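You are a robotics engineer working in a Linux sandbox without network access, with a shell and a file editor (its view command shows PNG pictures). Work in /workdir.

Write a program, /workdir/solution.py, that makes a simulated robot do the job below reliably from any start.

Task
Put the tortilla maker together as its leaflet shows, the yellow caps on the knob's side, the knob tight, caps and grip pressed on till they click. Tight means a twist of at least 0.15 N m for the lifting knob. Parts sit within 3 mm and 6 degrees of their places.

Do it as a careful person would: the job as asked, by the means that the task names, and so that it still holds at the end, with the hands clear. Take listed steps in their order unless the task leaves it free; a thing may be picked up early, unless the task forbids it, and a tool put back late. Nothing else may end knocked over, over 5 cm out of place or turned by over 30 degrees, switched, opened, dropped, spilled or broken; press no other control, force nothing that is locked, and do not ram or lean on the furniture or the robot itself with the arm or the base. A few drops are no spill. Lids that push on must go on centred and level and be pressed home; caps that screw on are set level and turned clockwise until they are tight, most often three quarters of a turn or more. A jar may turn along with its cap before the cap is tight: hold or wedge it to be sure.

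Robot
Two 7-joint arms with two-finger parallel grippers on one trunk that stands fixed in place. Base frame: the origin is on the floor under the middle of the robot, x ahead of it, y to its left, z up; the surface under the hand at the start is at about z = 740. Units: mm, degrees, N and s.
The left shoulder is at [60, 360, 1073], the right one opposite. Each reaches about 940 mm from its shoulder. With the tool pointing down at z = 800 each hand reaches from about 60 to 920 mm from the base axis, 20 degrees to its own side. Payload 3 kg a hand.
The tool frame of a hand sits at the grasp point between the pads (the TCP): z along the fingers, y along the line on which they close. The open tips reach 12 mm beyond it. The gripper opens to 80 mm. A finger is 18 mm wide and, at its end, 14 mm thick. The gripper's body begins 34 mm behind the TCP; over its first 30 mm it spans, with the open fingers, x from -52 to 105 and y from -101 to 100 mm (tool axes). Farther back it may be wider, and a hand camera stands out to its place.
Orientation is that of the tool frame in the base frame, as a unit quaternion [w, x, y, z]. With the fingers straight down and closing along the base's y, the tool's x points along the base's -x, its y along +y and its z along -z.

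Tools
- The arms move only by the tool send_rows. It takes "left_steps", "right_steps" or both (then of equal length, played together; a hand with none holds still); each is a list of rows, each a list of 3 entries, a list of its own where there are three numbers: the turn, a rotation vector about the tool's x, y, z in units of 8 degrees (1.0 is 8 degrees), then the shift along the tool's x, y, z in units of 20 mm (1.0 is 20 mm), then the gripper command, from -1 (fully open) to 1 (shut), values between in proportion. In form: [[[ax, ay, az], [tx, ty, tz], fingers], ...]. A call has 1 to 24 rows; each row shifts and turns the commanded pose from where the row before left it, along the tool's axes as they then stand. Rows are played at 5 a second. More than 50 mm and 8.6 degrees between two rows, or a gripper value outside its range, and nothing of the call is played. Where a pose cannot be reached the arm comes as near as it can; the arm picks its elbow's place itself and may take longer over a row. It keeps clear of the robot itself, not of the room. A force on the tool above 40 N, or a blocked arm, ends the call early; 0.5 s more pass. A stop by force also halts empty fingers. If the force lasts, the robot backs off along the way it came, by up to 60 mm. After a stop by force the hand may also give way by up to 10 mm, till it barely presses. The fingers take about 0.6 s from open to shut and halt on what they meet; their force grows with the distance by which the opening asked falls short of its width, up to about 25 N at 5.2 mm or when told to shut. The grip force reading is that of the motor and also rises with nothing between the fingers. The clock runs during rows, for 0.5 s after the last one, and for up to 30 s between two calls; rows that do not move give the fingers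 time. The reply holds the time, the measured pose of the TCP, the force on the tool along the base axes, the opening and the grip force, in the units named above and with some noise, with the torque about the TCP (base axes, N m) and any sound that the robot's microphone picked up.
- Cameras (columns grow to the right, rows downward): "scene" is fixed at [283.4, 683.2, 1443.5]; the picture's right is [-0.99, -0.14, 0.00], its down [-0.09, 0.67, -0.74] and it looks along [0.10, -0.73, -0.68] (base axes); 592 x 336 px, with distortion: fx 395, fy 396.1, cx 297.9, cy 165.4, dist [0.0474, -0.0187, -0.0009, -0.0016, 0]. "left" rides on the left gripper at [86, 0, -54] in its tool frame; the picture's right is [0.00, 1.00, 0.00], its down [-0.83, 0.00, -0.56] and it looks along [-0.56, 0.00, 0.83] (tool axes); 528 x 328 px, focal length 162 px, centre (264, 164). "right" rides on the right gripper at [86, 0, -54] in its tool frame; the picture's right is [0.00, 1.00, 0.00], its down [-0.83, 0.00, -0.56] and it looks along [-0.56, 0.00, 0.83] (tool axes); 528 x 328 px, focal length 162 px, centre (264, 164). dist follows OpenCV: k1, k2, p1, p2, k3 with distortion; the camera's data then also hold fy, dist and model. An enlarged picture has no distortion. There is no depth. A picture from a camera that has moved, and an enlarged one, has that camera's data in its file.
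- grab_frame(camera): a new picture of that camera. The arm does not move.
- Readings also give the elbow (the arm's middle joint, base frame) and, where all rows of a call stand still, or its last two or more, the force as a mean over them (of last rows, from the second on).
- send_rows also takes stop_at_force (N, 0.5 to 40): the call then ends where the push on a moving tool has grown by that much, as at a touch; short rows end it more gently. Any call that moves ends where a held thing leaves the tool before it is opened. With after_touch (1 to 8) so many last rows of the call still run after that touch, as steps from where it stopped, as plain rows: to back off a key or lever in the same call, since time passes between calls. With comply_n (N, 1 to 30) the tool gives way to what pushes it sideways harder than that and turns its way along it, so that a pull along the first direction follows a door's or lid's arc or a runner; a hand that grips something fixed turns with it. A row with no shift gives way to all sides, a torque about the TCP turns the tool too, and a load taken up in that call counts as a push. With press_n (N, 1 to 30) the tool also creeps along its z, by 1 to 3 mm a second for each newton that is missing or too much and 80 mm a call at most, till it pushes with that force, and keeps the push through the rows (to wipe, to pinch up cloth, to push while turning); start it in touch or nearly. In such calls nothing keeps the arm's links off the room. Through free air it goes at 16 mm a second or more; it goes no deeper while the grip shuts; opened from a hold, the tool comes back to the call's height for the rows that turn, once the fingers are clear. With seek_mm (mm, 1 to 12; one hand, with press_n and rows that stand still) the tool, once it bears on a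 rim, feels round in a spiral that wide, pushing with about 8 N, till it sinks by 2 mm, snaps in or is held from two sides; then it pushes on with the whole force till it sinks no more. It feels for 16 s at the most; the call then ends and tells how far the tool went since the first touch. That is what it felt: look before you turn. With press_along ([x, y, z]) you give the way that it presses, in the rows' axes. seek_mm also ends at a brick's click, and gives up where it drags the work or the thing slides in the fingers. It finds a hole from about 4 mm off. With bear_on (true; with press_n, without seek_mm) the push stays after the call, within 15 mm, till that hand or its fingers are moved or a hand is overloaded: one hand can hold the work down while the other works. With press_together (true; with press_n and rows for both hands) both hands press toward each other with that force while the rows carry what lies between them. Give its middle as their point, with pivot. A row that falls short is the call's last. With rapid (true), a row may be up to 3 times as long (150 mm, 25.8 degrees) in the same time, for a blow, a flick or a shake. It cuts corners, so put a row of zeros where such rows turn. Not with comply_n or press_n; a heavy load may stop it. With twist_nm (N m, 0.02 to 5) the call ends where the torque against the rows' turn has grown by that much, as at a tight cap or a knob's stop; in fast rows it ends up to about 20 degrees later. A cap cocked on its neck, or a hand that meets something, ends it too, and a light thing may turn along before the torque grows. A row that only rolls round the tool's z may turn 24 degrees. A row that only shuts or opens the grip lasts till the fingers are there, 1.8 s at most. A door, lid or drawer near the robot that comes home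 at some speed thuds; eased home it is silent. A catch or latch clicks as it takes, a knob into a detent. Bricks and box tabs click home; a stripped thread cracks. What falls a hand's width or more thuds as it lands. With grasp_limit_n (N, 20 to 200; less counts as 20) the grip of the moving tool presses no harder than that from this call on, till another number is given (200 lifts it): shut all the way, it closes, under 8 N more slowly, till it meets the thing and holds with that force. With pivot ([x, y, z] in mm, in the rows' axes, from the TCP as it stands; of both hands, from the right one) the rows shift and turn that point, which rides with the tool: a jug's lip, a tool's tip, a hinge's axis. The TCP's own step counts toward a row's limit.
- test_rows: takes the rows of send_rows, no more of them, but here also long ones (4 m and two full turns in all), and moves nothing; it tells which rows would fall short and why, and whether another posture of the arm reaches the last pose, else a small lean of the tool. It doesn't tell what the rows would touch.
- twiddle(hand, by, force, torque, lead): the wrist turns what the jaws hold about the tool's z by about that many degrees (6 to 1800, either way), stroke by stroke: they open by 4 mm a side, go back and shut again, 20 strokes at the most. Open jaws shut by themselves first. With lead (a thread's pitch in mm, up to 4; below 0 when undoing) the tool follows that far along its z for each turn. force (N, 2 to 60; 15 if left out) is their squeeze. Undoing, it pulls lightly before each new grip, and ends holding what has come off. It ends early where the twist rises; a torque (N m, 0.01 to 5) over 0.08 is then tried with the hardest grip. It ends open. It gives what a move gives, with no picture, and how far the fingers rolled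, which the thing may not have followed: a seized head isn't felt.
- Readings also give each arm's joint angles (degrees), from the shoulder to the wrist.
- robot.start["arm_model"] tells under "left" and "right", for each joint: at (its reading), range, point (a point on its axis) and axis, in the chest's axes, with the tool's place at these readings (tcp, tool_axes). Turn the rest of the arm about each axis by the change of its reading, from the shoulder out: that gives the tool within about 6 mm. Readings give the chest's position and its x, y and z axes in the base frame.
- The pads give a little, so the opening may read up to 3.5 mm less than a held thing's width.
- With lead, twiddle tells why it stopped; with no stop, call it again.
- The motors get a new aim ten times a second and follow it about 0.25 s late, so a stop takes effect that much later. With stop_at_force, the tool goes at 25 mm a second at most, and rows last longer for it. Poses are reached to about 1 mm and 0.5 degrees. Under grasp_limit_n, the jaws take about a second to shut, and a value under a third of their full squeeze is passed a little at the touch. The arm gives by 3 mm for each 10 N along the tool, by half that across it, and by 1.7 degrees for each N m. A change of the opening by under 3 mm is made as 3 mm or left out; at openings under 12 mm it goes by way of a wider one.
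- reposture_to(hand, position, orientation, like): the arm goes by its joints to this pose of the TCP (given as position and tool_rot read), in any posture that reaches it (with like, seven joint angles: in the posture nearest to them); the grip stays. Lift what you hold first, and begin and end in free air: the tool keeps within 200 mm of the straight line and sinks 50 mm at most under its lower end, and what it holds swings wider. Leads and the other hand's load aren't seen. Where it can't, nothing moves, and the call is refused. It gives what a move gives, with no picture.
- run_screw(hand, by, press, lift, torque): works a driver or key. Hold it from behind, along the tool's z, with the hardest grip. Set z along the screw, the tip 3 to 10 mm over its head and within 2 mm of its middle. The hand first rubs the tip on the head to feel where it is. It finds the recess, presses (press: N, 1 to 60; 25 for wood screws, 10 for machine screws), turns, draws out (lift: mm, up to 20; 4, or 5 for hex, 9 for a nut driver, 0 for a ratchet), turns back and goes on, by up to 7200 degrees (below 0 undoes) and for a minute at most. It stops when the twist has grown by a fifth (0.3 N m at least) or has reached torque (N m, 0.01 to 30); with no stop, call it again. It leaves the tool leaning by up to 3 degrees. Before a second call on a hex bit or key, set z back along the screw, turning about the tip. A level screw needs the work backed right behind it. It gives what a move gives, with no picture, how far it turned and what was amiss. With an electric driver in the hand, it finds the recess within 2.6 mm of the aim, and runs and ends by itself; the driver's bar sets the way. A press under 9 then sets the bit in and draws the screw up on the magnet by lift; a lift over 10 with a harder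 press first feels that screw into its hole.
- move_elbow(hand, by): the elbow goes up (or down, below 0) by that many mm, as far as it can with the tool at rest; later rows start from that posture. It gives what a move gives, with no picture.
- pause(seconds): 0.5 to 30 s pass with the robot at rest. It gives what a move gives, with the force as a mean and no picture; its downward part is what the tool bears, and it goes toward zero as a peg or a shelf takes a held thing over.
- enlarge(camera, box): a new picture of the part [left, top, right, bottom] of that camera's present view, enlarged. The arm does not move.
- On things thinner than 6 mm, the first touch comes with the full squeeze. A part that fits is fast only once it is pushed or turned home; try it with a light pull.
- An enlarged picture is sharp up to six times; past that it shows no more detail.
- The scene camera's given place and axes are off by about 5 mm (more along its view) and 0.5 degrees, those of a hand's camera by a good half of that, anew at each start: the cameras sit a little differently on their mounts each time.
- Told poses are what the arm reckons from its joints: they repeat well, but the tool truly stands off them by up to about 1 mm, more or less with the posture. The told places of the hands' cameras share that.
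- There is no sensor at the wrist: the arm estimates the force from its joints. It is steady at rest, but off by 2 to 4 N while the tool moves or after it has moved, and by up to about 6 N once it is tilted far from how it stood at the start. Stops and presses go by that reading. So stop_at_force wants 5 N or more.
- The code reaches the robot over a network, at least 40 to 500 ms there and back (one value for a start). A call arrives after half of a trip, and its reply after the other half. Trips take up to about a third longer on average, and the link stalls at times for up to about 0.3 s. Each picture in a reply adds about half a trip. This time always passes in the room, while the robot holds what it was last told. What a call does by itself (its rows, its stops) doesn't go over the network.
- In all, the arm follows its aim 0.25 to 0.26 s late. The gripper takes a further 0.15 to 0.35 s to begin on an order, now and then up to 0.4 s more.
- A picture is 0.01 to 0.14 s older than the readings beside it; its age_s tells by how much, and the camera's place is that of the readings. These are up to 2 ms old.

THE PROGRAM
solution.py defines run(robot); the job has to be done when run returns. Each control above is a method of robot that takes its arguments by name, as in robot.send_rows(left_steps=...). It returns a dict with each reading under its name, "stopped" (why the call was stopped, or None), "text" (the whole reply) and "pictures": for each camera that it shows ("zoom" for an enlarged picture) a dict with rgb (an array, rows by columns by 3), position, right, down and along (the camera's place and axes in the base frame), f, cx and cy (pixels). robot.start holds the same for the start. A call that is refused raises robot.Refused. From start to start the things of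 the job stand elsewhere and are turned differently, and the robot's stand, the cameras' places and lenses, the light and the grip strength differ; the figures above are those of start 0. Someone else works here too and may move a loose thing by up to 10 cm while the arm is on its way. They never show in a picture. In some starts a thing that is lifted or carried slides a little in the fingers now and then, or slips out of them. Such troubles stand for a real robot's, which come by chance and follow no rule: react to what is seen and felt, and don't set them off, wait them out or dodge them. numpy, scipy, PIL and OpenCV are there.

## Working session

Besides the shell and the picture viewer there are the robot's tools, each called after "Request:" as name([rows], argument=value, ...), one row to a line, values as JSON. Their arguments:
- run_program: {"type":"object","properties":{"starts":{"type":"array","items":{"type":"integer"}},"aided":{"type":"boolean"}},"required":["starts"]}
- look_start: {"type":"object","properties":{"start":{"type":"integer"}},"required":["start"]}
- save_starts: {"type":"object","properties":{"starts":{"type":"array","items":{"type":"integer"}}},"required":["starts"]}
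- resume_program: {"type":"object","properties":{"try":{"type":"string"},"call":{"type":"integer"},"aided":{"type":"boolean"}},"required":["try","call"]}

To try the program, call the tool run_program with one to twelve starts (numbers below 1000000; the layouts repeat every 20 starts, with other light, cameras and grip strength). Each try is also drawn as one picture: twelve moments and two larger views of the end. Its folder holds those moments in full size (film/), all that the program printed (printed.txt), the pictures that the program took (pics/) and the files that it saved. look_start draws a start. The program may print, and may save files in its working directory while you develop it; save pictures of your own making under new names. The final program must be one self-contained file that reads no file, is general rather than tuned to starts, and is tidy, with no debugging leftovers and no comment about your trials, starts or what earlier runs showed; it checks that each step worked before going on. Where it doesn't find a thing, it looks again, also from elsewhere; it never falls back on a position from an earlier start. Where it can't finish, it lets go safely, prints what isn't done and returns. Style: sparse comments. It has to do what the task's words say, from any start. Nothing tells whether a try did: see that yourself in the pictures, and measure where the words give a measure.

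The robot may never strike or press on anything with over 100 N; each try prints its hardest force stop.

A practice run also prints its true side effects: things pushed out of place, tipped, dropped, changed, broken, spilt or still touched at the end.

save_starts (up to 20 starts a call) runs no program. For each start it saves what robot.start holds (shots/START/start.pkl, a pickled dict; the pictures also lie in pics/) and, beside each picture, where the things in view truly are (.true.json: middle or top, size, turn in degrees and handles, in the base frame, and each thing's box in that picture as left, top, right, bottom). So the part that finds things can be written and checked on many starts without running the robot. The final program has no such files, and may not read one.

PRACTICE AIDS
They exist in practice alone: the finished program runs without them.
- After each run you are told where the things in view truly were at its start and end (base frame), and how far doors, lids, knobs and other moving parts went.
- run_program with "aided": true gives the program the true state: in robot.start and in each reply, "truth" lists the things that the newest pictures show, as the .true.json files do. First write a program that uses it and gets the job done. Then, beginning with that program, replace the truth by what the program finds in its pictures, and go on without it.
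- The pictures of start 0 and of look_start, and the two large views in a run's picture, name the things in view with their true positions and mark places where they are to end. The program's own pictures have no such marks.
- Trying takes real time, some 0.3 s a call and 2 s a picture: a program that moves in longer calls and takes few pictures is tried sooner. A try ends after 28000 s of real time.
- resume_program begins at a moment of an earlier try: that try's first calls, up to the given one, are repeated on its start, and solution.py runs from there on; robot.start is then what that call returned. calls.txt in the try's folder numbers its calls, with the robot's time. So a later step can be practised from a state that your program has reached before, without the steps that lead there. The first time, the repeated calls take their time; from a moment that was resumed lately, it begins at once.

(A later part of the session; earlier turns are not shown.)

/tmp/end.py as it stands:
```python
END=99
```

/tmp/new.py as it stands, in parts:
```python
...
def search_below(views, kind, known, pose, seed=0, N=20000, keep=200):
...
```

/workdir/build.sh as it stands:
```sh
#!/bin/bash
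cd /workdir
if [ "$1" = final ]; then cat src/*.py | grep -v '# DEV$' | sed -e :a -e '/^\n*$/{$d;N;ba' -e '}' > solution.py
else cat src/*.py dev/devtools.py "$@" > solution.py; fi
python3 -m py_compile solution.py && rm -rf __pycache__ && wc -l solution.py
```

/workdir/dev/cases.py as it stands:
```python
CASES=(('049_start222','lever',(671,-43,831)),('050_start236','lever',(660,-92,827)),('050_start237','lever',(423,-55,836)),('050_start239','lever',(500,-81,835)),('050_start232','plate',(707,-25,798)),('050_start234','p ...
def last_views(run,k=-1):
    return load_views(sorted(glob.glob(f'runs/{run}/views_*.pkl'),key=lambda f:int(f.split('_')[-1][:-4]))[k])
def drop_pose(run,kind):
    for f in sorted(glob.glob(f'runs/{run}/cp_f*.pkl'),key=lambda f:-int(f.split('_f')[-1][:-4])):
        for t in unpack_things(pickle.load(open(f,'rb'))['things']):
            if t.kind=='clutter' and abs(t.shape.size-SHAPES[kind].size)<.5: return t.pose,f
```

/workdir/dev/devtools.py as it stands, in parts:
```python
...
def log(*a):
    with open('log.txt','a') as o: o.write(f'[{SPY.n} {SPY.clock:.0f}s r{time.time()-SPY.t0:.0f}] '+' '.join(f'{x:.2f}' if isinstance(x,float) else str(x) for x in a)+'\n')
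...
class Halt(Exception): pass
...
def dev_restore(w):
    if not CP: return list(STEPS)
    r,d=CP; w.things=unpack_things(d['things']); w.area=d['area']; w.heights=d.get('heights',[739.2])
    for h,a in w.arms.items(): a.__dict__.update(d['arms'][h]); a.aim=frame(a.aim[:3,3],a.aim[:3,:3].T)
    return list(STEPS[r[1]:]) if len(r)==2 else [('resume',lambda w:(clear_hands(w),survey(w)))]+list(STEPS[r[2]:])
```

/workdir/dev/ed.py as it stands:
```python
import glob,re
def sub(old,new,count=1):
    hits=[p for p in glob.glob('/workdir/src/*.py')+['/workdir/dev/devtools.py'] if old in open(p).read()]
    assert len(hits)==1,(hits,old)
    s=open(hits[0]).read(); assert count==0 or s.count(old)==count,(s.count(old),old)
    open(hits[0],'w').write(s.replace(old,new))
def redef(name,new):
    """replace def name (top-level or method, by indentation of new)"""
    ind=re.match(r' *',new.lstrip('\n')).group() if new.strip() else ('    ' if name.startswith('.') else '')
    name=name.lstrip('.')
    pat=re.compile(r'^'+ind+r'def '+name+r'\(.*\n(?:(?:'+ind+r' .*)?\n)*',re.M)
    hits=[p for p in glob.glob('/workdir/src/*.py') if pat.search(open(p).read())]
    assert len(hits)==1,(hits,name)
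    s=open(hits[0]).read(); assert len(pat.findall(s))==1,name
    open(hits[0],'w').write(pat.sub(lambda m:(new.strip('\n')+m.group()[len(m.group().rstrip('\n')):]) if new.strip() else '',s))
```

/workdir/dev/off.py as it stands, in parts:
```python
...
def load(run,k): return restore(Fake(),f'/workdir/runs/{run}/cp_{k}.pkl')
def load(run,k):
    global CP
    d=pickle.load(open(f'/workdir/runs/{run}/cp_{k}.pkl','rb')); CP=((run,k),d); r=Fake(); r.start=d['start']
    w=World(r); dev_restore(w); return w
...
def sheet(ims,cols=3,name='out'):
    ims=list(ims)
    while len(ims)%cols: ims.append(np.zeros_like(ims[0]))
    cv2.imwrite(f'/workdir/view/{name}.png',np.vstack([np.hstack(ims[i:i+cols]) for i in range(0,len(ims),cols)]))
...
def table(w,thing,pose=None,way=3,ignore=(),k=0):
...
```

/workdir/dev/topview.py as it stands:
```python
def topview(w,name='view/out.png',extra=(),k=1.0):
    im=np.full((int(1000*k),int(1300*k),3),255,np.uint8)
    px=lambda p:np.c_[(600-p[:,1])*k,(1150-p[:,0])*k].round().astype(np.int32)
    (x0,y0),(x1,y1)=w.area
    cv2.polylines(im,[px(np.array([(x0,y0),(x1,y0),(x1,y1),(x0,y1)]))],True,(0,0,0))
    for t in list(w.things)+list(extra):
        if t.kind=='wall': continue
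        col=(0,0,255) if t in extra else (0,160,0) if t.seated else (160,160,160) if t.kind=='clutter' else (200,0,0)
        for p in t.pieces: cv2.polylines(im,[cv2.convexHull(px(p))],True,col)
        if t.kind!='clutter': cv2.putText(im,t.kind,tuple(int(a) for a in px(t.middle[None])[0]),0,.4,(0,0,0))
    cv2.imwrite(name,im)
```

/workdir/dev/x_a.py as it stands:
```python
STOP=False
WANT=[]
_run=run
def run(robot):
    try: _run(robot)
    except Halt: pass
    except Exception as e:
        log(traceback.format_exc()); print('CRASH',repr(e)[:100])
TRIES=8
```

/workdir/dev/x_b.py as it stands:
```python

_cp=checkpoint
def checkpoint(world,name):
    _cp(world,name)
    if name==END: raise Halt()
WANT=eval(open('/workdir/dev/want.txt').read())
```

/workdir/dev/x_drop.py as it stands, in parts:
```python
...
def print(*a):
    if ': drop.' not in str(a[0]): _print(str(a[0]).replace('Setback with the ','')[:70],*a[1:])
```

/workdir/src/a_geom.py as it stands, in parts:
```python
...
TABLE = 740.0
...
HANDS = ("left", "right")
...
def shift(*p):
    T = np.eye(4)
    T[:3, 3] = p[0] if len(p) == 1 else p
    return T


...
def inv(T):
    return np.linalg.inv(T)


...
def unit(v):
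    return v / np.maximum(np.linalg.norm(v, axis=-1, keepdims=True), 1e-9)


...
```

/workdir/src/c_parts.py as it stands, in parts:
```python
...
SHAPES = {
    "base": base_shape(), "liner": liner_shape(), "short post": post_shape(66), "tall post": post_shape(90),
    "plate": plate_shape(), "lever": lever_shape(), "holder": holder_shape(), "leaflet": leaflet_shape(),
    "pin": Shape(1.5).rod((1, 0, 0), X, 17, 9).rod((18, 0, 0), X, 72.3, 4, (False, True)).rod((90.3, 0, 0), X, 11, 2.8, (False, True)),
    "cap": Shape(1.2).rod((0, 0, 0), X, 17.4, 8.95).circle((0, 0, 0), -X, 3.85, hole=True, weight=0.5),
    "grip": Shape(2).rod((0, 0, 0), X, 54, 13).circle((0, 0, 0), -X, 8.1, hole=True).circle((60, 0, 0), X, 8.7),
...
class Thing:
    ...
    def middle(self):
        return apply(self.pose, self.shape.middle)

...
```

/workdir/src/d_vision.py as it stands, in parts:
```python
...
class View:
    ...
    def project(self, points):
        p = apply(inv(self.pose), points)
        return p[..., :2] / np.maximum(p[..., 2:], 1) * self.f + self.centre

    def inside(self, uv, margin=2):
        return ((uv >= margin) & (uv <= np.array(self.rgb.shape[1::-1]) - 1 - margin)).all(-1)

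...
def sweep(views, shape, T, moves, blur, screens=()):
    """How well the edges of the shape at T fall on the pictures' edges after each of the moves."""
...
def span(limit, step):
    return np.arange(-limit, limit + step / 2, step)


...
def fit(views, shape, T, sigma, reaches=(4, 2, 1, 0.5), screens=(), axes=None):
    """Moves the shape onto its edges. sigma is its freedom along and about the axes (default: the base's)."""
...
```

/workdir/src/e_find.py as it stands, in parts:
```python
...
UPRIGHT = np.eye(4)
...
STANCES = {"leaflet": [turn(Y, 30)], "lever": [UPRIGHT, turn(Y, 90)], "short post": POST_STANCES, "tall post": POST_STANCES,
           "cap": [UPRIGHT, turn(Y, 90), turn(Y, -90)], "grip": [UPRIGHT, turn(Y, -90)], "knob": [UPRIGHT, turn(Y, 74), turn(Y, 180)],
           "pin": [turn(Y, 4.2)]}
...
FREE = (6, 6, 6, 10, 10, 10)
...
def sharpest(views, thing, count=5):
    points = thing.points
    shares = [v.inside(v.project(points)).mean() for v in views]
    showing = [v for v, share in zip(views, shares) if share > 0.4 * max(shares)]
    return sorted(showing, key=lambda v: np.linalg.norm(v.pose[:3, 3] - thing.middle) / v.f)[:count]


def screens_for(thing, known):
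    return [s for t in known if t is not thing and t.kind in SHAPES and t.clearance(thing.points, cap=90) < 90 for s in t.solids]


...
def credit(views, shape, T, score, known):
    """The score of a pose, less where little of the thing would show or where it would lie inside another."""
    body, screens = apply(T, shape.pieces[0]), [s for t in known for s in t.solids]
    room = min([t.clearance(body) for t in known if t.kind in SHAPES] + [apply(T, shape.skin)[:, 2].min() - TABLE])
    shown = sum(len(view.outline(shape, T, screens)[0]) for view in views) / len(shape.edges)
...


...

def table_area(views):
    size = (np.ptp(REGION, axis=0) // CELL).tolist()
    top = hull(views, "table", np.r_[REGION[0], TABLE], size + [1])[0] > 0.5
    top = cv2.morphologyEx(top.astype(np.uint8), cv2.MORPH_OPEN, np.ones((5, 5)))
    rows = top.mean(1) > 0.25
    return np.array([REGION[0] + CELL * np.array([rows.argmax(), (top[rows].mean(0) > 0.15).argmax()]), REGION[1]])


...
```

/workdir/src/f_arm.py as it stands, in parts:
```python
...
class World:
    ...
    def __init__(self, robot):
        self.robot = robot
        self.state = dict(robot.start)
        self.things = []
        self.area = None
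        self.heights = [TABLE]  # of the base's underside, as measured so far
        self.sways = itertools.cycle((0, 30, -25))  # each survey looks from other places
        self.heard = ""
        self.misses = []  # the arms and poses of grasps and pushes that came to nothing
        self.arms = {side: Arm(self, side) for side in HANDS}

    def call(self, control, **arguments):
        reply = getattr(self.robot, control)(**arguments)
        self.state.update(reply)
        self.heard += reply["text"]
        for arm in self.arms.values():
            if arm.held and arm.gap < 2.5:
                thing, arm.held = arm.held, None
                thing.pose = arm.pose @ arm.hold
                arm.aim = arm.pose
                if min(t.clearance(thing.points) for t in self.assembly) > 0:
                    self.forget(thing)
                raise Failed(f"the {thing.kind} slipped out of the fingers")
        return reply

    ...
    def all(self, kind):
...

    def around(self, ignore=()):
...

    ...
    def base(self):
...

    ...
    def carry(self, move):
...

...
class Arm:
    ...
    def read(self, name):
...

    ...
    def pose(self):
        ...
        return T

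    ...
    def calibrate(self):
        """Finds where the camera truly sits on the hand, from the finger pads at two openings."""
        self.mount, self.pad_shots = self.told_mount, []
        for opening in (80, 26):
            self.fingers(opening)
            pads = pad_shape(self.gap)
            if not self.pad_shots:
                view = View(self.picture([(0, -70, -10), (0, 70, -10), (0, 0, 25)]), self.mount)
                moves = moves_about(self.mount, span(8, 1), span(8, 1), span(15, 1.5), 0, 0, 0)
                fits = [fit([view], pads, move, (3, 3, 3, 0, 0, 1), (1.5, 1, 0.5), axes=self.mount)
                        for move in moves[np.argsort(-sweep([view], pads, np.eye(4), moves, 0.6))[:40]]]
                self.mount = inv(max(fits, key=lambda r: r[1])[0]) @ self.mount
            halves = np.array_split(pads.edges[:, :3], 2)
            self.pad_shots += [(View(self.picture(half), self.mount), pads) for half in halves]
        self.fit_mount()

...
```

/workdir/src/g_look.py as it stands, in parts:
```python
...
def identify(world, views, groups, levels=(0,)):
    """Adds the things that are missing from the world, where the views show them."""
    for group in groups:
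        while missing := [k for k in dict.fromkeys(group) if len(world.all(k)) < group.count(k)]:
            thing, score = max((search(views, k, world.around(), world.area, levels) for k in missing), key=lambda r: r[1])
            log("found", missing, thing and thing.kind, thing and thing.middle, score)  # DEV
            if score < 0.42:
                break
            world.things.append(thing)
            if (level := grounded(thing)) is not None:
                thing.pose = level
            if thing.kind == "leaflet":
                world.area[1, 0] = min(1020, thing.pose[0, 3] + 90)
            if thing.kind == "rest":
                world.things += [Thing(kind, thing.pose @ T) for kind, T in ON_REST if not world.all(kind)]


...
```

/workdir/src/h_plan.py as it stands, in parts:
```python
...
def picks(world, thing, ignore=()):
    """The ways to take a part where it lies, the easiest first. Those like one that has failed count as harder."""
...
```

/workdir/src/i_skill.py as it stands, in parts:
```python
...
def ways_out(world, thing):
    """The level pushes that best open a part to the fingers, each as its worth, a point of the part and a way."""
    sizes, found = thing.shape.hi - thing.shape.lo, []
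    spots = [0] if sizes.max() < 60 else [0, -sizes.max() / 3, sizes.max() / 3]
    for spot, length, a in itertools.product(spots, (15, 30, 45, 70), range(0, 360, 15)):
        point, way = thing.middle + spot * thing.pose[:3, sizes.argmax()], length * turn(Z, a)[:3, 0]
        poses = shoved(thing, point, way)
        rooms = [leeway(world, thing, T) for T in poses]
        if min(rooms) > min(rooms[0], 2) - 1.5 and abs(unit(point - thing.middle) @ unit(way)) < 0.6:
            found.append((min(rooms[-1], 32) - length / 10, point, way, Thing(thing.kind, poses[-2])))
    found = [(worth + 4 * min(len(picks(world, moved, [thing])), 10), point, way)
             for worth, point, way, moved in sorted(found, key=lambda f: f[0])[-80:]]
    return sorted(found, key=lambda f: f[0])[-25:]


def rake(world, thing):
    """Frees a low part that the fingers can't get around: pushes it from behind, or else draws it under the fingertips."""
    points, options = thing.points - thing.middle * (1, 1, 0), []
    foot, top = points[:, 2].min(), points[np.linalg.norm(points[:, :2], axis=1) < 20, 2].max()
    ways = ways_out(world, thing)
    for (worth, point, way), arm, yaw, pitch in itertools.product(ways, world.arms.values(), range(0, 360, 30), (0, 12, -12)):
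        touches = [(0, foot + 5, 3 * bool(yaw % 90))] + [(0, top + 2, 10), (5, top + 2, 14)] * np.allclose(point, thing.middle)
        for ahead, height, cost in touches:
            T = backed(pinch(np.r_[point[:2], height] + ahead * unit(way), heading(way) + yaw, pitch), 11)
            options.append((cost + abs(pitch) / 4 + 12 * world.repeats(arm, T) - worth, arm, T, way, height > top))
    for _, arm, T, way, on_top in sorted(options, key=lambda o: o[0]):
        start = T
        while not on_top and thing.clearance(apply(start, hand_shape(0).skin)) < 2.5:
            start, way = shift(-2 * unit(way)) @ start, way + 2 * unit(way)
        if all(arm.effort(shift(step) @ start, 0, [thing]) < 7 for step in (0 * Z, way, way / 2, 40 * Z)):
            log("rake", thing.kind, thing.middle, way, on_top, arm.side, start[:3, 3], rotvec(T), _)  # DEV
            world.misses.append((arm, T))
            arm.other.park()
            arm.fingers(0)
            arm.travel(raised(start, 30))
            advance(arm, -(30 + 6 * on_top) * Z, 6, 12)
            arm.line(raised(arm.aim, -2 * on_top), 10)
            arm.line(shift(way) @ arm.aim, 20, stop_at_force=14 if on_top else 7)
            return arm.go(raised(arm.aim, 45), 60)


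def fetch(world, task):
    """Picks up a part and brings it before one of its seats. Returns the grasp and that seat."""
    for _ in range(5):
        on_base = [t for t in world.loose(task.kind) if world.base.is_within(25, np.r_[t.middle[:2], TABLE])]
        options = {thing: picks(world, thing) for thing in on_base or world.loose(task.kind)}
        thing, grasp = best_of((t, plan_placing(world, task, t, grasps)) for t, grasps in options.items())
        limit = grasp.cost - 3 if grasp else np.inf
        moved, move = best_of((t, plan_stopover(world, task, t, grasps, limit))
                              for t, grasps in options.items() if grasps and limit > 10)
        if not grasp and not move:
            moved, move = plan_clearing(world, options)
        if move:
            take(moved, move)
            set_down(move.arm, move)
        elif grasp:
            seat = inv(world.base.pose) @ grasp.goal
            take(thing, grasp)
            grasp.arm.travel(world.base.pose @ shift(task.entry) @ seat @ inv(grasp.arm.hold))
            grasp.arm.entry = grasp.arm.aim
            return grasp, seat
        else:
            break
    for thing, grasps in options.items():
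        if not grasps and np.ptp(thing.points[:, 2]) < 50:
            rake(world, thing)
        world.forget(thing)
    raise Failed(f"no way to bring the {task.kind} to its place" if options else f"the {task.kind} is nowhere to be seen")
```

```bash
cd /workdir && cat > /tmp/e.py <<'E'
from ed import *
redef('moves_about','''
def motions(axes, v):
    moves = np.tile(np.eye(4), (len(v), 1, 1))
    moves[:, :3, :3], moves[:, :3, 3] = Rotation.from_rotvec(v[:, 3:], degrees=True).as_matrix(), v[:, :3]
    return axes @ moves @ inv(axes)


def moves_about(axes, *ranges):
    """All combinations of shifts along and turns about the axes."""
    return motions(axes, np.stack(np.meshgrid(*ranges), -1).reshape(-1, 6))
''')
sub('''def table_area(views):''','''def search_below(views, kind, known, pose):
    """Like search, for a large part that was let go at the pose and may lie askew on other things."""
    thing, rng = Thing(kind, pose), np.random.default_rng(0)
    corner, tops = thing.middle[:2] - 300, np.full((600, 600), TABLE, np.float32)
    for points in sorted((p for t in known if t.kind not in ("wall", "leaflet") for p in t.pieces), key=lambda p: p[:, 2].max()):
        cv2.fillConvexPoly(tops, cv2.convexHull((points[:, :2] - corner).astype(np.int32)), points[:, 2].max())
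    tops = cv2.erode(tops, None, iterations=3)

    def landed(v):
        moves = motions(shift(thing.middle), v)
        points = thing.points[::2] @ moves[:, :3, :3].transpose(0, 2, 1) + moves[:, None, :3, 3]
        x, y = np.moveaxis((points[..., :2] - corner).astype(int).clip(0, 599), 2, 0)
        moves[:, 2, 3] += (tops[y, x] - points[..., 2]).max(1)
        return moves

    tries = np.zeros((1, 6))
    thing.pose = landed(tries)[0] @ pose
    views, screens = sharpest(views, thing, 6), screens_for(thing, known)
    for blur, spread in ((3, 1), (2.5, 0.4), (2, 0.25), (1.5, 0.12), (1.2, 0.06)):
        tries = rng.normal(rng.choice(tries, 10000), spread * np.array([25, 25, 0, 12, 12, 10]))
        tries = tries[np.argsort(-sweep(views, thing.shape, thing.pose, landed(tries), blur))[:120]]
    return best_fit(views, thing, landed(tries[::12]), known, screens)


def table_area(views):''')
redef('tip_up','''
def best_fit(views, thing, moves, known, screens):
    """Gives the thing the best of the poses that it is fitted to after each of the moves. Returns it and its score."""
    results = [fit(views, thing.shape, move @ thing.pose, FREE, (6, 4, 3, 2, 1.2), screens) for move in moves]
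    thing.pose, score = max([(T, credit(views, thing.shape, T, score, known)) for T, score in results], key=lambda r: r[1])
    return thing, score - 0.04


def tip_up(views, thing, known):
    """Like settle, for a thing that leans on another."""
    views, screens, shape, points = sharpest(views, thing), screens_for(thing, known), thing.shape, thing.points[::3]
    tilts = span(28, 4) if shape.is_large else span(42, 7)
    moves = moves_about(shift(thing.middle), span(8, 4), span(8, 4), 0, tilts, tilts, 0)
    moves[:, 2, 3] = points[:, 2].min() - (moves[:, 2, :3] @ points.T).min(1)
    best = moves[np.argsort(-sweep(views, shape, thing.pose, moves, 2, screens))[:4]]
    return best_fit(views, thing, best, known, screens)[1]
''')
sub('''            log("found", missing,''','''            kind = missing[0]
            for stance in STANCES.get(kind, [UPRIGHT]):
                if score < 0.75 and kind in world.last_held and SHAPES[kind].is_large:
                    thing, score = max((thing, score), search_below(views, kind, world.around(), world.last_held[kind] @ stance),
                                       key=lambda r: r[1])
            log("found", missing,''')
sub('''        self.arms = {side: Arm(self, side) for side in HANDS}''','''        self.last_held = {}  # for each kind of part, where it was last in the fingers
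        self.arms = {side: Arm(self, side) for side in HANDS}''')
sub('''        for arm in self.arms.values():
            if arm.held and arm.gap < 2.5:
                thing, arm.held = arm.held, None
                thing.pose = arm.pose @ arm.hold
''','''        for arm in (arm for arm in self.arms.values() if arm.held):
            self.last_held[arm.held.kind] = arm.pose @ arm.hold
            if arm.gap < 2.5:
                thing, arm.held = arm.held, None
                thing.pose = self.last_held[thing.kind]
''')
sub('''    sizes, found = thing.shape.hi - thing.shape.lo, []
''','''    if thing.kind == "lever" and abs(thing.pose[2, 0]) > 0.55:  # from its narrow side, a rising push rolls it over
        return [(0, thing.middle, s * unit(np.cross(thing.pose[:3, 1], Z)) + 3 * Z) for s in (-10, 10)]
    sizes, found = thing.shape.hi - thing.shape.lo, []
''')
sub('The level pushes that best open','The pushes that best open')
sub('''        touches = [(0, foot + 5, 3 * bool(yaw % 90))] + [(0, top + 2, 10), (5, top + 2, 14)] * np.allclose(point, thing.middle)
''','''        touches = [(0, top if way[2] else foot + 5, 3 * bool(yaw % 90))]
        touches += [(0, top + 2, 10), (5, top + 2, 14)] * np.allclose(point, thing.middle)
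''')
sub("np.ptp(thing.points[:, 2]) < 50:","np.ptp(thing.points[:, 2]) < max(50, thing.shape.size / 3):")
sub("w.heights=d.get('heights',[739.2])","w.heights=d.get('heights',[739.2]); w.last_held={k:t.pose for t in w.things for k in ('lever','plate','liner') if t.kind=='clutter' and abs(t.shape.size-SHAPES[k].size)<.5}")
E
PYTHONPATH=dev python3 /tmp/e.py
echo "[('050_start236','f1402',12)]" > dev/want.txt; echo "END=13" > /tmp/end.py; ./build.sh dev/x_a.py dev/x_b.py /tmp/end.py
```

```text
2500 solution.py
```

Request:
resume_program(try="050_start236", call=1402)

```text
start 236: the program ran to its end; ended at 2434 s after 145 calls; force stops 0; side effects: none; picture: runs/051_start236/film.png
truly, at the start (base frame, mm): tortilla maker base middle [670.0, -78.0, 752.0], turned -90.0 degrees; press liner middle [734.0, -386.0, 751.0], turned -175.0 degrees; short press post middle [612.0, 79.0, 750.0], turned 17.0 degrees; short press post middle [475.0, 46.0, 773.0], turned 124.0 degrees; tall press post middle [491.0, 163.0, 785.0], turned 133.0 degrees; tall press post middle [510.0, -47.0, 785.0], turned 100.0 degrees; pressing plate middle [754.0, 118.0, 762.0], turned -89.0 degrees; press lever middle [768.0, 304.0, 751.0], turned -115.0 degrees; hinge pin middle [517.0, -249.0, 755.0], turned 4.0 degrees; hinge pin middle [557.0, -247.0, 755.0], turned 4.0 degrees; lifting knob middle [475.0, -481.0, 754.0], turned 32.0 degrees; pin cap middle [522.0, -340.0, 755.0], turned 4.0 degrees; pin cap middle [562.0, -337.0, 755.0], turned 4.0 degrees; lever grip middle [601.0, -283.0, 759.0], turned 4.0 degrees; post holder middle [552.0, 134.0, 750.0], turned -88.0 degrees; pin rest middle [562.0, -285.0, 747.0], turned -86.0 degrees
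truly, at the end (base frame, mm): tortilla maker base middle [636.0, -79.0, 752.0], turned -90.0 degrees; press liner middle [637.0, -94.0, 771.0], turned -90.0 degrees; short press post middle [739.0, -106.0, 781.0], turned 89.0 degrees; short press post middle [739.0, -54.0, 781.0], turned -90.0 degrees; tall press post middle [533.0, -104.0, 793.0], turned 90.0 degrees; tall press post middle [533.0, -52.0, 793.0], turned -90.0 degrees; pressing plate middle [651.0, -79.0, 786.0], turned -91.0 degrees; press lever middle [651.0, -79.0, 820.0], turned -91.0 degrees; hinge pin middle [738.0, -76.0, 797.0], turned -177.0 degrees; hinge pin middle [557.0, -247.0, 755.0], turned 4.0 degrees; lifting knob middle [584.0, -133.0, 798.0], turned 85.0 degrees; pin cap middle [522.0, -340.0, 755.0], turned 4.0 degrees; pin cap middle [562.0, -337.0, 755.0], turned 4.0 degrees; lever grip middle [601.0, -283.0, 759.0], turned 4.0 degrees; pin rest middle [562.0, -285.0, 747.0], turned -86.0 degrees; post holder middle [552.0, 134.0, 750.0], turned -88.0 degrees
Setback with the lever: no way to bring the lever to its place.
1462 no way to bring the lever to its place
```

```bash
cd /workdir && grep -v "^ " runs/051_start236/log.txt | cut -c1-220 | head -40; ls runs | tail -3
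```

```text
[1402 0s r0] CHECKPOINT 11
[1457 2263s r55] follow_base 0.63 0.31 0.36
[1457 2263s r100] found ['lever'] lever [660.62 -91.47 827.09] 0.81
[1457 2263s r100] CHECKPOINT 12
[1457 2263s r100] rake lever [660.62 -91.47 827.09] [ 1.97 32.93  9.9 ] False left [ 659.25 -114.42  846.74] [-123.43  131.02    0.  ] 0.00
[1459 2301s r121] advance [ -0.  -0. -30.] moved [ -0.4   0.2 -30.1] left -0.10 [-0.2 -0.8  0.7] False
[1462 2306s r129] FAILED Failed('no way to bring the lever to its place') 
[1462 2306s r129] CHECKPOINT f1462
[1515 2367s r183] follow_base 0.64 0.47 0.33
[1515 2367s r206] found ['lever'] lever [659.69 -67.56 823.25] 0.83
[1515 2367s r209] take lever right [659.69 -67.56 823.25] 2.00 [127.28 127.28  -0.  ]
[1520 2401s r231] inspect lever [(0.92, 155)] [ 2.5   0.08 -0.3 ] 0.19
[1522 2406s r233] advance [  0.67   0.05 -24.99] moved [  1.   -0.1 -25.3] left -0.32 [-1.6  1.7  0.7] False
[1523 2407s r236] closed 30.00 37.9 [-1.6  1.5  0.7]
[1533 2416s r254] align lever daim [ 0.17  0.   -8.13] 0.17 hold [-4.99 -0.01 14.48] base [635.81 -78.3  739.57] [ -0.    -0.   -90.61]
[1538 2420s r261] align lever daim [ 0.24 -0.04 -0.01] 0.04 hold [-4.98 -0.02 14.47] base [636.06 -78.34 739.57] [ -0.    -0.   -90.62]
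[1540 2425s r266] advance [ -0.  -0. -29.] moved [  0.5   0.5 -28.5] left 0.50 [ 0.5  1.3 -0.6] False
[1541 2427s r269] advance [-0. -0. -9.] moved [ 0.3 -0.2 -6. ] left 3.00 [ 0.8 -0.3  5.6] False
[1547 2433s r277] check lever 0.92 [-0.03  1.67  0.26] [-0.44  0.05 -0.15]
[1547 2433s r277] CHECKPOINT 13
050_start239
051_start236
plan
```

```bash
cd /workdir && echo "[('050_start232','f723',8),('050_start234','f1138',8),('050_start239','f1344',12),('050_start233','f377',4),('050_start238','f780',6)]" > dev/want.txt; cat > /tmp/end.py <<'E'
END=-1
_cp2=checkpoint
def checkpoint(world,name):
    _cp2(world,name)
    if name==CP[0][2]+1: raise Halt()
E
./build.sh dev/x_a.py dev/x_b.py /tmp/end.py; grep "CHECKPOINT" runs/050_start233/log.txt | head -12 | tr '\n' ' '; echo; grep "CHECKPOINT" runs/050_start238/log.txt | head -24 | tr '\n' ' '
```

```text
2504 solution.py
[0 0s r0] CHECKPOINT 0 [96 119s r214] CHECKPOINT 1 [111 168s r244] CHECKPOINT f111 [198 264s r340] CHECKPOINT 2 [214 298s r385] CHECKPOINT f214 [298 418s r665] CHECKPOINT 3 [298 418s r665] CHECKPOINT 4 [315 450s r707] CHECKPOINT f315 [377 535s r802] CHECKPOINT f377 [436 613s r897] CHECKPOINT f436 [495 692s r991] CHECKPOINT f495 [554 770s r1075] CHECKPOINT f554 
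[0 0s r0] CHECKPOINT 0 [99 94s r195] CHECKPOINT 1 [115 144s r229] CHECKPOINT f115 [202 230s r328] CHECKPOINT 2 [217 255s r362] CHECKPOINT f217 [281 335s r579] CHECKPOINT f281 [365 434s r784] CHECKPOINT 3 [365 434s r784] CHECKPOINT 4 [375 453s r803] CHECKPOINT f375 [443 513s r893] CHECKPOINT f443 [504 574s r973] CHECKPOINT f504 [564 641s r1058] CHECKPOINT f564 [672 767s r1258] CHECKPOINT 5 [688 794s r1295] CHECKPOINT f688 [772 870s r1417] CHECKPOINT 6 [780 890s r1451] CHECKPOINT f780 [841 957s r1535] CHECKPOINT f841 [900 1022s r1611] CHECKPOINT f900 [959 1084s r1681] CHECKPOINT f959 [1018 1149s r1752] CHECKPOINT f1018 [1077 1214s r1840] CHECKPOINT f1077 [1136 1276s r1918] CHECKPOINT f1136 [1195 1340s r1988] CHECKPOINT f1195 [1254 1405s r2059] CHECKPOINT f1254 
```

Request:
resume_program(try="050_start232", call=723)

```text
start 232: the program ran to its end; ended at 1087 s after 95 calls; force stops 0; side effects: none; picture: runs/052_start232/film.png
truly, at the start (base frame, mm): tortilla maker base middle [714.0, -122.0, 752.0], turned -101.0 degrees; press liner middle [733.0, -350.0, 751.0], turned -68.0 degrees; short press post middle [526.0, -26.0, 773.0], turned -130.0 degrees; short press post middle [659.0, 305.0, 773.0], turned -150.0 degrees; tall press post middle [595.0, 25.0, 785.0], turned 140.0 degrees; tall press post middle [512.0, 263.0, 755.0], turned 1.0 degrees; pressing plate middle [762.0, 123.0, 762.0], turned -92.0 degrees; press lever middle [749.0, 237.0, 751.0], turned -90.0 degrees; hinge pin middle [516.0, -313.0, 755.0], turned 0.0 degrees; hinge pin middle [556.0, -313.0, 755.0], turned 0.0 degrees; lifting knob middle [891.0, -438.0, 754.0], turned 46.0 degrees; pin cap middle [514.0, -403.0, 755.0], turned -1.0 degrees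; pin cap middle [554.0, -404.0, 755.0], turned -1.0 degrees; lever grip middle [597.0, -353.0, 759.0], turned -1.0 degrees; pin rest middle [558.0, -352.0, 747.0], turned -91.0 degrees; post holder middle [535.0, 104.0, 750.0], turned -87.0 degrees
truly, at the end (base frame, mm): tortilla maker base middle [635.0, -120.0, 752.0], turned -103.0 degrees; press liner middle [633.0, -134.0, 771.0], turned -103.0 degrees; short press post middle [730.0, -168.0, 781.0], turned -102.0 degrees; short press post middle [742.0, -117.0, 781.0], turned 78.0 degrees; tall press post middle [529.0, -123.0, 793.0], turned -103.0 degrees; tall press post middle [540.0, -72.0, 793.0], turned -103.0 degrees; pressing plate middle [649.0, -123.0, 786.0], turned -103.0 degrees; press lever middle [749.0, 237.0, 751.0], turned -90.0 degrees; hinge pin middle [516.0, -313.0, 755.0], turned -1.0 degrees; hinge pin middle [556.0, -313.0, 755.0], turned -1.0 degrees; lifting knob middle [891.0, -438.0, 754.0], turned 46.0 degrees; pin cap middle [514.0, -403.0, 755.0], turned -1.0 degrees; pin cap middle [554.0, -404.0, 755.0], turned -1.0 degrees; lever grip middle [597.0, -353.0, 759.0], turned -1.0 degrees; pin rest middle [558.0, -352.0, 747.0], turned -91.0 degrees; post holder middle [535.0, 104.0, 750.0], turned -87.0 degrees
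truly, parts that move: brown carton right bottom flap turns from 90 (shut) to 0 (open) degrees: -0 at the start, -0 to -0 on the way, -0 at the end
```

Request:
resume_program(try="050_start233", call=377)

```text
start 233: the program ran to its end; ended at 1208 s after 434 calls; force stops 0; side effects: none; picture: runs/053_start233/film.png
truly, at the start (base frame, mm): tortilla maker base middle [570.0, -109.0, 752.0], turned -86.0 degrees; press liner middle [672.0, -357.0, 751.0], turned -173.0 degrees; short press post middle [396.0, -201.0, 773.0], turned 90.0 degrees; short press post middle [363.0, 20.0, 773.0], turned 53.0 degrees; tall press post middle [370.0, 88.0, 785.0], turned 15.0 degrees; tall press post middle [454.0, 257.0, 785.0], turned 114.0 degrees; pressing plate middle [643.0, 108.0, 762.0], turned -90.0 degrees; press lever middle [635.0, 269.0, 751.0], turned -102.0 degrees; hinge pin middle [420.0, -311.0, 755.0], turned 4.0 degrees; hinge pin middle [460.0, -308.0, 755.0], turned 4.0 degrees; lifting knob middle [472.0, -515.0, 754.0], turned 169.0 degrees; pin cap middle [425.0, -401.0, 755.0], turned 4.0 degrees; pin cap middle [465.0, -399.0, 755.0], turned 4.0 degrees; lever grip middle [503.0, -344.0, 759.0], turned 4.0 degrees; pin rest middle [464.0, -347.0, 747.0], turned -86.0 degrees; post holder middle [430.0, 97.0, 750.0], turned -90.0 degrees
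truly, at the end (base frame, mm): tortilla maker base middle [570.0, -109.0, 752.0], turned -86.0 degrees; press liner middle [571.0, -123.0, 771.0], turned -86.0 degrees; short press post middle [674.0, -128.0, 781.0], turned 94.0 degrees; short press post middle [731.0, -126.0, 755.0], turned 48.0 degrees; tall press post middle [370.0, 88.0, 785.0], turned 15.0 degrees; tall press post middle [454.0, 257.0, 785.0], turned 114.0 degrees; pressing plate middle [643.0, 108.0, 762.0], turned -90.0 degrees; press lever middle [635.0, 269.0, 751.0], turned -102.0 degrees; hinge pin middle [420.0, -311.0, 755.0], turned 4.0 degrees; hinge pin middle [460.0, -308.0, 755.0], turned 4.0 degrees; lifting knob middle [472.0, -515.0, 754.0], turned 169.0 degrees; pin cap middle [425.0, -401.0, 755.0], turned 4.0 degrees; pin cap middle [465.0, -399.0, 755.0], turned 4.0 degrees; lever grip middle [503.0, -344.0, 759.0], turned 4.0 degrees
truly, parts that move: brown carton right bottom flap turns from 90 (shut) to 0 (open) degrees: -0 at the start, -0 to -0 on the way, -0 at the end
Setback with the second short post: no way to bring the short post to its place.
436 no way to bring the short post to its place
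Setback with the second short post: no way to bring the short post to its place.
495 no way to bring the short post to its place
Setback with the second short post: no way to bring the short post to its place.
549 no way to bring the short post to its place
Setback with the second short post: no way to bring the short post to its place.
601 no way to bring the short post to its place
Setback with the second short post: no way to bring the short post to its place.
653 no way to bring the short post to its place
Setback with the second short post: no way to bring the short post to its place.
705 no way to bring the short post to its place
Setback with the second short post: no way to bring the short post to its place.
757 no way to bring the short post to its place
Setback with the second short post: no way to bring the short post to its place.
809 no way to bring the short post to its place
Not done: the second short post, the first tall post, the second tall post, drawing the base into reach, the plate, the plate's pin, the knob, straightening the plate, the lever, the lever's pin, the first cap, the second cap, the grip, straightening the lever.
```

Request:
resume_program(try="050_start238", call=780)

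```text
start 238: the program ran to its end; ended at 1395 s after 421 calls; force stops 0; side effects: none; picture: runs/054_start238/film.png
truly, at the start (base frame, mm): tortilla maker base middle [631.0, -56.0, 752.0], turned 92.0 degrees; press liner middle [741.0, -256.0, 751.0], turned -82.0 degrees; short press post middle [465.0, 102.0, 773.0], turned -131.0 degrees; short press post middle [775.0, 356.0, 773.0], turned 178.0 degrees; tall press post middle [807.0, -114.0, 785.0], turned -144.0 degrees; tall press post middle [472.0, 225.0, 785.0], turned 157.0 degrees; pressing plate middle [691.0, 166.0, 762.0], turned -94.0 degrees; press lever middle [698.0, 287.0, 751.0], turned -90.0 degrees; hinge pin middle [516.0, -245.0, 755.0], turned 9.0 degrees; hinge pin middle [555.0, -240.0, 755.0], turned 9.0 degrees; lifting knob middle [686.0, -414.0, 754.0], turned -32.0 degrees; pin cap middle [527.0, -335.0, 755.0], turned 8.0 degrees; pin cap middle [567.0, -330.0, 755.0], turned 8.0 degrees; lever grip middle [602.0, -272.0, 759.0], turned 8.0 degrees; pin rest middle [563.0, -278.0, 747.0], turned -82.0 degrees; post holder middle [530.0, 147.0, 750.0], turned -90.0 degrees
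truly, at the end (base frame, mm): tortilla maker base middle [632.0, -56.0, 752.0], turned 92.0 degrees; press liner middle [631.0, -42.0, 771.0], turned 92.0 degrees; short press post middle [528.0, -33.0, 781.0], turned -89.0 degrees; short press post middle [529.0, -84.0, 781.0], turned 92.0 degrees; tall press post middle [808.0, -27.0, 755.0], turned 36.0 degrees; tall press post middle [734.0, -27.0, 793.0], turned 91.0 degrees; pressing plate middle [691.0, 166.0, 762.0], turned -94.0 degrees; press lever middle [698.0, 287.0, 751.0], turned -90.0 degrees; hinge pin middle [516.0, -245.0, 755.0], turned 9.0 degrees; hinge pin middle [555.0, -240.0, 755.0], turned 9.0 degrees; lifting knob middle [686.0, -414.0, 754.0], turned -32.0 degrees; pin cap middle [527.0, -335.0, 755.0], turned 8.0 degrees; pin cap middle [567.0, -330.0, 755.0], turned 8.0 degrees; lever grip middle [602.0, -272.0, 759.0], turned 8.0 degrees
Setback with the second tall post: no way to bring the tall post to its place.
835 no way to bring the tall post to its place
Setback with the second tall post: no way to bring the tall post to its place.
887 no way to bring the tall post to its place
Setback with the second tall post: no way to bring the tall post to its place.
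939 no way to bring the tall post to its place
Setback with the second tall post: no way to bring the tall post to its place.
991 no way to bring the tall post to its place
Setback with the second tall post: no way to bring the tall post to its place.
1043 no way to bring the tall post to its place
Setback with the second tall post: no way to bring the tall post to its place.
1095 no way to bring the tall post to its place
Setback with the second tall post: no way to bring the tall post to its place.
1147 no way to bring the tall post to its place
Setback with the second tall post: no way to bring the tall post to its place.
1199 no way to bring the tall post to its place
Not done: the second tall post, drawing the base into reach, the plate, the plate's pin, the knob, straightening the plate, the lever, the lever's pin, the first cap, the second cap, the grip, straightening the lever.
```

Request:
resume_program(try="050_start234", call=1138)

```text
start 234: the program ran to its end; ended at 1890 s after 96 calls; force stops 0; side effects: none; picture: runs/055_start234/film.png
truly, at the start (base frame, mm): tortilla maker base middle [548.0, -140.0, 752.0], turned -88.0 degrees; press liner middle [698.0, -350.0, 751.0], turned -93.0 degrees; short press post middle [382.0, 64.0, 773.0], turned 56.0 degrees; short press post middle [345.0, 170.0, 773.0], turned 23.0 degrees; tall press post middle [466.0, -16.0, 785.0], turned -41.0 degrees; tall press post middle [377.0, -171.0, 785.0], turned 113.0 degrees; pressing plate middle [604.0, 89.0, 762.0], turned -92.0 degrees; press lever middle [602.0, 287.0, 751.0], turned -116.0 degrees; hinge pin middle [388.0, -342.0, 755.0], turned -4.0 degrees; hinge pin middle [428.0, -345.0, 755.0], turned -4.0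 degrees; lifting knob middle [485.0, -533.0, 754.0], turned 45.0 degrees; pin cap middle [380.0, -432.0, 755.0], turned -4.0 degrees; pin cap middle [420.0, -435.0, 755.0], turned -4.0 degrees; lever grip middle [466.0, -386.0, 759.0], turned -4.0 degrees; pin rest middle [427.0, -383.0, 747.0], turned -94.0 degrees; post holder middle [430.0, 97.0, 750.0], turned -90.0 degrees
truly, at the end (base frame, mm): tortilla maker base middle [548.0, -140.0, 752.0], turned -88.0 degrees; press liner middle [549.0, -154.0, 771.0], turned -89.0 degrees; short press post middle [652.0, -163.0, 781.0], turned 92.0 degrees; short press post middle [650.0, -111.0, 781.0], turned 92.0 degrees; tall press post middle [444.0, -117.0, 793.0], turned 91.0 degrees; tall press post middle [445.0, -158.0, 803.0], turned 91.0 degrees; pressing plate middle [562.0, -139.0, 786.0], turned -89.0 degrees; press lever middle [602.0, 287.0, 751.0], turned -116.0 degrees; hinge pin middle [388.0, -342.0, 755.0], turned -4.0 degrees; hinge pin middle [428.0, -345.0, 755.0], turned -4.0 degrees; lifting knob middle [485.0, -533.0, 754.0], turned 45.0 degrees; pin cap middle [380.0, -432.0, 755.0], turned -4.0 degrees; pin cap middle [420.0, -435.0, 755.0], turned -4.0 degrees; lever grip middle [466.0, -386.0, 759.0], turned -4.0 degrees; post holder middle [430.0, 97.0, 750.0], turned -90.0 degrees; pin rest middle [427.0, -383.0, 747.0], turned -94.0 degrees
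truly, parts that move: brown carton right bottom flap turns from 90 (shut) to 0 (open) degrees: -0 at the start, -0 to -0 on the way, -0 at the end
```

```bash
cd /workdir && for r in 053_start233 054_start238; do grep "rake\|found\|advance" runs/$r/log.txt | cut -c1-200 | head -9; done; grep "check \|DROP\|found\|FAILED" runs/050_start234/log.txt | cut -c1-200 | tail -22;  grep -v "^ " runs/055_start234/log.txt | cut -c1-200 | head -30
```

```text
[430 589s r56] found ['short post'] short post [732.69 -87.33 755.  ] 0.90
[430 589s r85] rake short post [732.69 -87.33 754.5 ] [ 0. 15.  0.] True right [732.69 -87.33 782.5 ] [ 46.59 173.87  -0.  ] -4.73
[433 626s r106] advance [ -0.  -0. -36.] moved [  0.4   0.2 -30.1] left 5.90 [ 1.8 -1.2 -1.1] True
[489 684s r166] found ['short post'] short post [733.33 -74.   753.11] 0.90
[489 684s r190] rake short post [733.33 -74.   754.5 ] [ -0. -67.   0.] False right [733.33 -22.   755.5 ] [  0. 180.  -0.] -13.99
[492 718s r210] advance [ -0.  -0. -30.] moved [  0.    0.2 -30. ] left 0.00 [-0.3 -0.5 -1.1] False
[549 779s r269] found ['short post'] short post [ 731.8  -126.18  753.45] 0.90
[601 857s r360] found ['short post'] short post [ 731.91 -126.06  752.97] 0.83
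[653 937s r453] found ['short post'] short post [ 731.72 -126.35  753.74] 0.85
[835 930s r45] found ['tall post'] tall post [808.48 -27.05 753.12] 0.88
[887 992s r126] found ['tall post'] tall post [808.5  -27.01 753.49] 0.87
[939 1054s r206] found ['tall post'] tall post [808.38 -27.26 753.23] 0.91
[991 1116s r286] found ['tall post'] tall post [808.51 -27.11 753.09] 0.88
[1043 1179s r368] found ['tall post'] tall post [808.55 -27.07 753.37] 0.87
[1095 1238s r448] found ['tall post'] tall post [808.47 -26.92 753.4 ] 0.91
[1147 1300s r528] found ['tall post'] tall post [808.43 -27.05 753.19] 0.89
[1199 1365s r610] found ['tall post'] tall post [808.41 -27.06 753.43] 0.87
[938 1394s r2084] found ['tall post'] tall post [ 795.99 -106.53  785.  ] 0.29
[938 1394s r2132] found ['tall post'] tall post [ 442.13 -173.29  772.69] 0.88
[951 1440s r2177] REFUSED reposture_to it found no way there; nothing moved
[974 1487s r2234] DROP tall post [ 39.86 -81.45 113.72]
[977 1491s r2237] FAILED Failed('drop') 
[1032 1548s r2292] found ['tall post'] tall post [797.76 -99.85 785.92] 0.33
[1032 1548s r2340] found ['tall post'] tall post [ 627.44 -143.06  777.16] 0.43
[1039 1593s r2373] FAILED Failed('no way to bring the tall post to its place') 
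[1092 1651s r2429] found ['tall post'] tall post [ 798.22 -107.33  785.  ] 0.00
[1092 1651s r2469] found ['tall post'] tall post [ 468.18 -181.7   807.71] 0.84
[1121 1714s r2528] check tall post 0.97 [-0.53  0.21 -0.45] [ 0.03  0.09 -0.36]
[1135 1737s r2549] DROP plate [-44.08  36.21 150.41]
[1138 1741s r2552] FAILED Failed('drop') 
[1193 1803s r2626] found ['plate'] plate [869.23  24.73 762.5 ] 0.00
[1193 1803s r2638] found ['plate'] plate [583.07 -92.71 824.83] 0.29
[1193 1803s r2638] FAILED Failed('the plate is nowhere to be seen') 
[1245 1886s r2725] found ['plate'] plate [576.29 -43.55 762.5 ] 0.00
[1245 1886s r2739] found ['plate'] plate [566.88 -78.52 826.5 ] 0.00
[1245 1886s r2739] FAILED Failed('the plate is nowhere to be seen') 
[1297 1968s r2822] found ['plate'] plate [871.11  71.27 762.5 ] 0.00
[1297 1968s r2836] found ['plate'] plate [565.92 -98.09 826.5 ] 0.19
[1297 1968s r2836] FAILED Failed('the plate is nowhere to be seen') 
[1138 0s r0] CHECKPOINT 7
[1193 1807s r67] follow_base 0.46 0.39 0.07
[1193 1807s r99] found ['plate'] plate [574.61 -94.62 816.51] 0.82
[1193 1807s r99] CHECKPOINT 8
[1193 1807s r100] take plate right [574.61 -94.62 816.51] 1.72 [127.28 127.28  -0.  ]
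[1198 1844s r121] inspect plate [(0.94, 303)] [ 0.71  0.34 -0.64] 0.37
[1200 1848s r123] advance [  7.82   0.24 -23.75] moved [  8.3  -0.3 -24.3] left -0.67 [0.1 1.6 2. ] False
[1201 1850s r125] closed 30.00 36.8 [0.  0.2 1.5]
[1212 1861s r146] align plate daim [ 0.48  0.66 -5.86] 0.24 hold [-2.99  0.1  35.54] base [ 547.58 -139.29  738.83] [  0.    -0.   -88.44]
[1217 1865s r152] align plate daim [-0.01  0.26  0.03] 0.02 hold [-2.98  0.13 35.57] base [ 547.58 -139.07  738.83] [  0.     0.   -88.44]
[1220 1871s r160] advance [ -0.  -0. -22.] moved [  0.   -0.5 -21.8] left 0.20 [-0.1  1.5 -3.8] False
[1222 1875s r167] advance [ -0.  -0. -22.] moved [ -0.4  -0.5 -21.9] left 0.10 [ 0.7  2.5 -3.7] False
[1224 1878s r173] advance [ -0.  -0. -15.] moved [  0.    0.  -15.3] left -0.30 [ 0.2  1.3 -2.7] False
[1226 1879s r177] bar 0 [ -0.16 100.19  21.93]
[1227 1881s r180] advance [ -0.  -0. -16.] moved [ -0.1  -0.3 -16. ] left 0.00 [ 0.4  1.6 -3.7] False
[1228 1883s r183] advance [-0. -0. -9.] moved [ 0.4  0.2 -6.2] left 2.80 [-0.3  1.1 -0.5] False
[1234 1889s r191] check plate 0.89 [-0.72 -0.19 -0.54] [-0.1   0.28 -0.29]
[1234 1889s r191] CHECKPOINT 9
```

```bash
cd /workdir && ls runs/055_start234/pics | tail -22 | grep png | tr '\n' ' '; cat > /tmp/t3.py <<'E'
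exec(open('dev/off.py').read()); exec(open('dev/cases.py').read())
ims=[]
p=(445,-160,800)
for run in ('050_start234','055_start234'):
    views,things,area=last_views(run)
    vs=[v for v in views if v.inside(v.project(np.array(p,float)),45)]
    for v in sorted(vs,key=lambda v: np.linalg.norm(v.pose[:3,3]-p))[:2]:
        u=v.project(np.array(p,float)); M=np.array([[1.5,0,200-1.5*u[0]],[0,1.5,130-1.5*u[1]]])
        ims.append(cv2.warpAffine(v.rgb[:,:,::-1].copy(),M,(400,260)))
for f in sorted(glob.glob('runs/055_start234/pics/*zoom.png'),key=lambda f:int(f.split('/')[-1].split('_')[0]))[-11::3]:
    ims.append(cv2.resize(cv2.imread(f),(400,260)))
sheet(ims,4)
E
python3 /tmp/t3.py
```

```text
1262_zoom.png 1268_zoom.png 1274_zoom.png 1275_zoom.png 1276_zoom.png 1279_zoom.png 1280_zoom.png 1281_zoom.png 1291_zoom.png 1298_zoom.png 1299_zoom.png 
```

View /workdir/view/out.png

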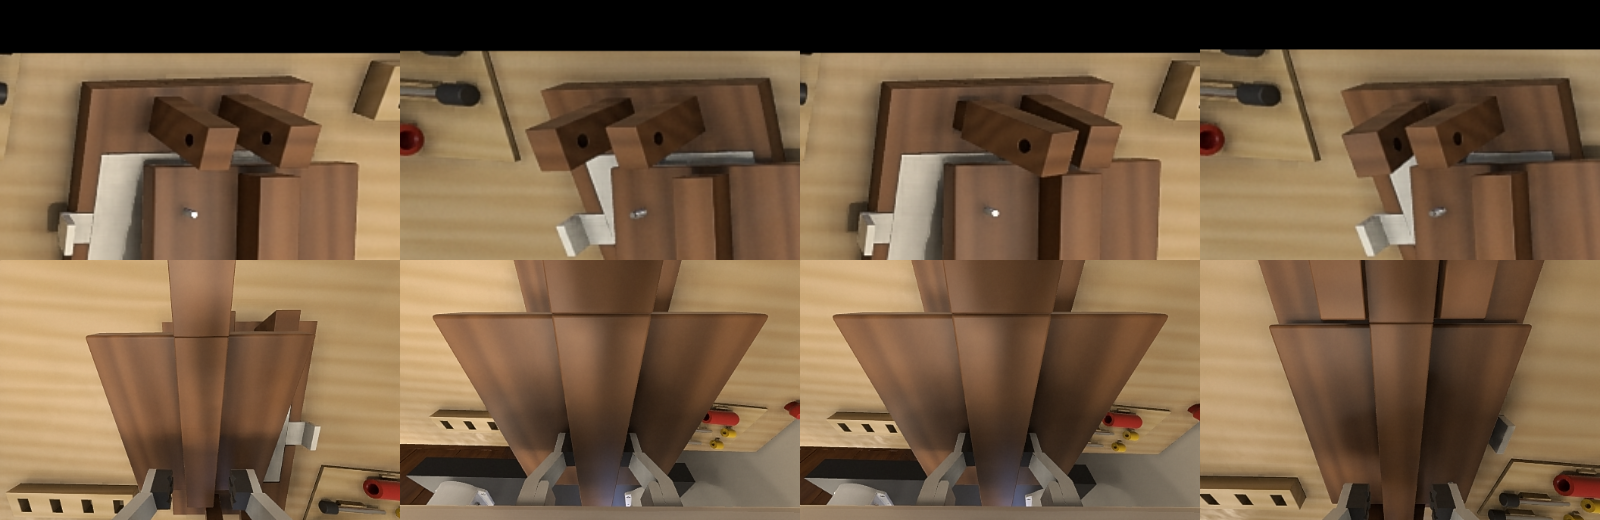

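```bash
cd /workdir && cat > /tmp/t4.py <<'E'
exec(open('dev/off.py').read())
for run,k in (('053_start233','f436'),('053_start233','f601'),('054_start238','f887')):
    w=load(run,k)
    kind='short post' if '233' in run else 'tall post'
    c=[t for t in w.things if t.kind=='clutter' and len(t.shape.solids)==2 and t.shape.size<110]
    t=Thing(kind,c[0].pose); w.things[w.things.index(c[0])]=t
    print(run,k,t.middle,w.base.points[:,0].min()-w.area[0,0],len(picks(w,t,w.assembly)),len(picks(w,t,w.all('leaflet'))),len(picks(w,t,w.all('clutter'))))
    if k!='f436':
        for kk in (0,1): table(w,t,k=kk)
    for d in range(4):
        w.carry(shift(-20*X)); print('  ',20*d+20,len(picks(w,t)))
    w.carry(shift(80*X))
topview(w,extra=[t])
E
python3 /tmp/t4.py
```

```text
053_start233 f436 [732.69 -87.33 754.5 ] 101.513700346745 0 12 0
   20 0
   40 0
   60 0
   80 0
053_start233 f601 [ 731.91 -126.06  754.5 ] 101.39985283974181 0 48 0
  l 90 30:ik 45:ik 60:ik 75:ik 90:ik
  l 270 -90:ik -75:ik -60:ik -45:ik -30:ik
  r 90 30:ik 45:ik 60:body-leafl-9 75:body-leafl-9 90:body-leafl-9
  r 270 -90:body-leafl-9 -75:body-leafl-9 -60:body-leafl-9 -45:ik -30:ik
  l 90 30:ik 45:ik 60:ik 75:ik 90:ik
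  l 270 -90:ik -75:ik -60:ik -45:ik -30:ik
  r 90 30:ik 45:ik 60:body-leafl-9 75:body-leafl-9 90:body-leafl-9
  r 270 -90:body-leafl-9 -75:body-leafl-8 -60:body-leafl-9 -45:ik -30:ik
   20 0
   40 0
   60 0
   80 0
054_start238 f887 [808.5  -27.01 754.5 ] 70.93779104539863 25 0 0
  l 90 30:fing-base-8 45:fing-base-5 60:fing-base-3 75:fing-base-3 90:ik
  l 270 -90:ik -75:fing-base-3 -60:fing-base-3 -45:fing-base-5 -30:fing-base-8
  r 90 30:ik 45:ik 60:ik 75:ik 90:ik
  r 270 -90:ik -75:ik -60:ik -45:ik -30:ik
  l 90 30:fing-base-3 45:fing-base-0 60:body-plate-10 75:body-tall -12 90:ik
  l 270 -90:ik -75:body-tall -12 -60:body-tall -12 -45:fing-base-0 -30:fing-base-3
  r 90 30:ik 45:ik 60:ik 75:ik 90:ik
  r 270 -90:ik -75:ik -60:ik -45:ik -30:ik
   20 0
   40 0
   60 0
   80 21
```

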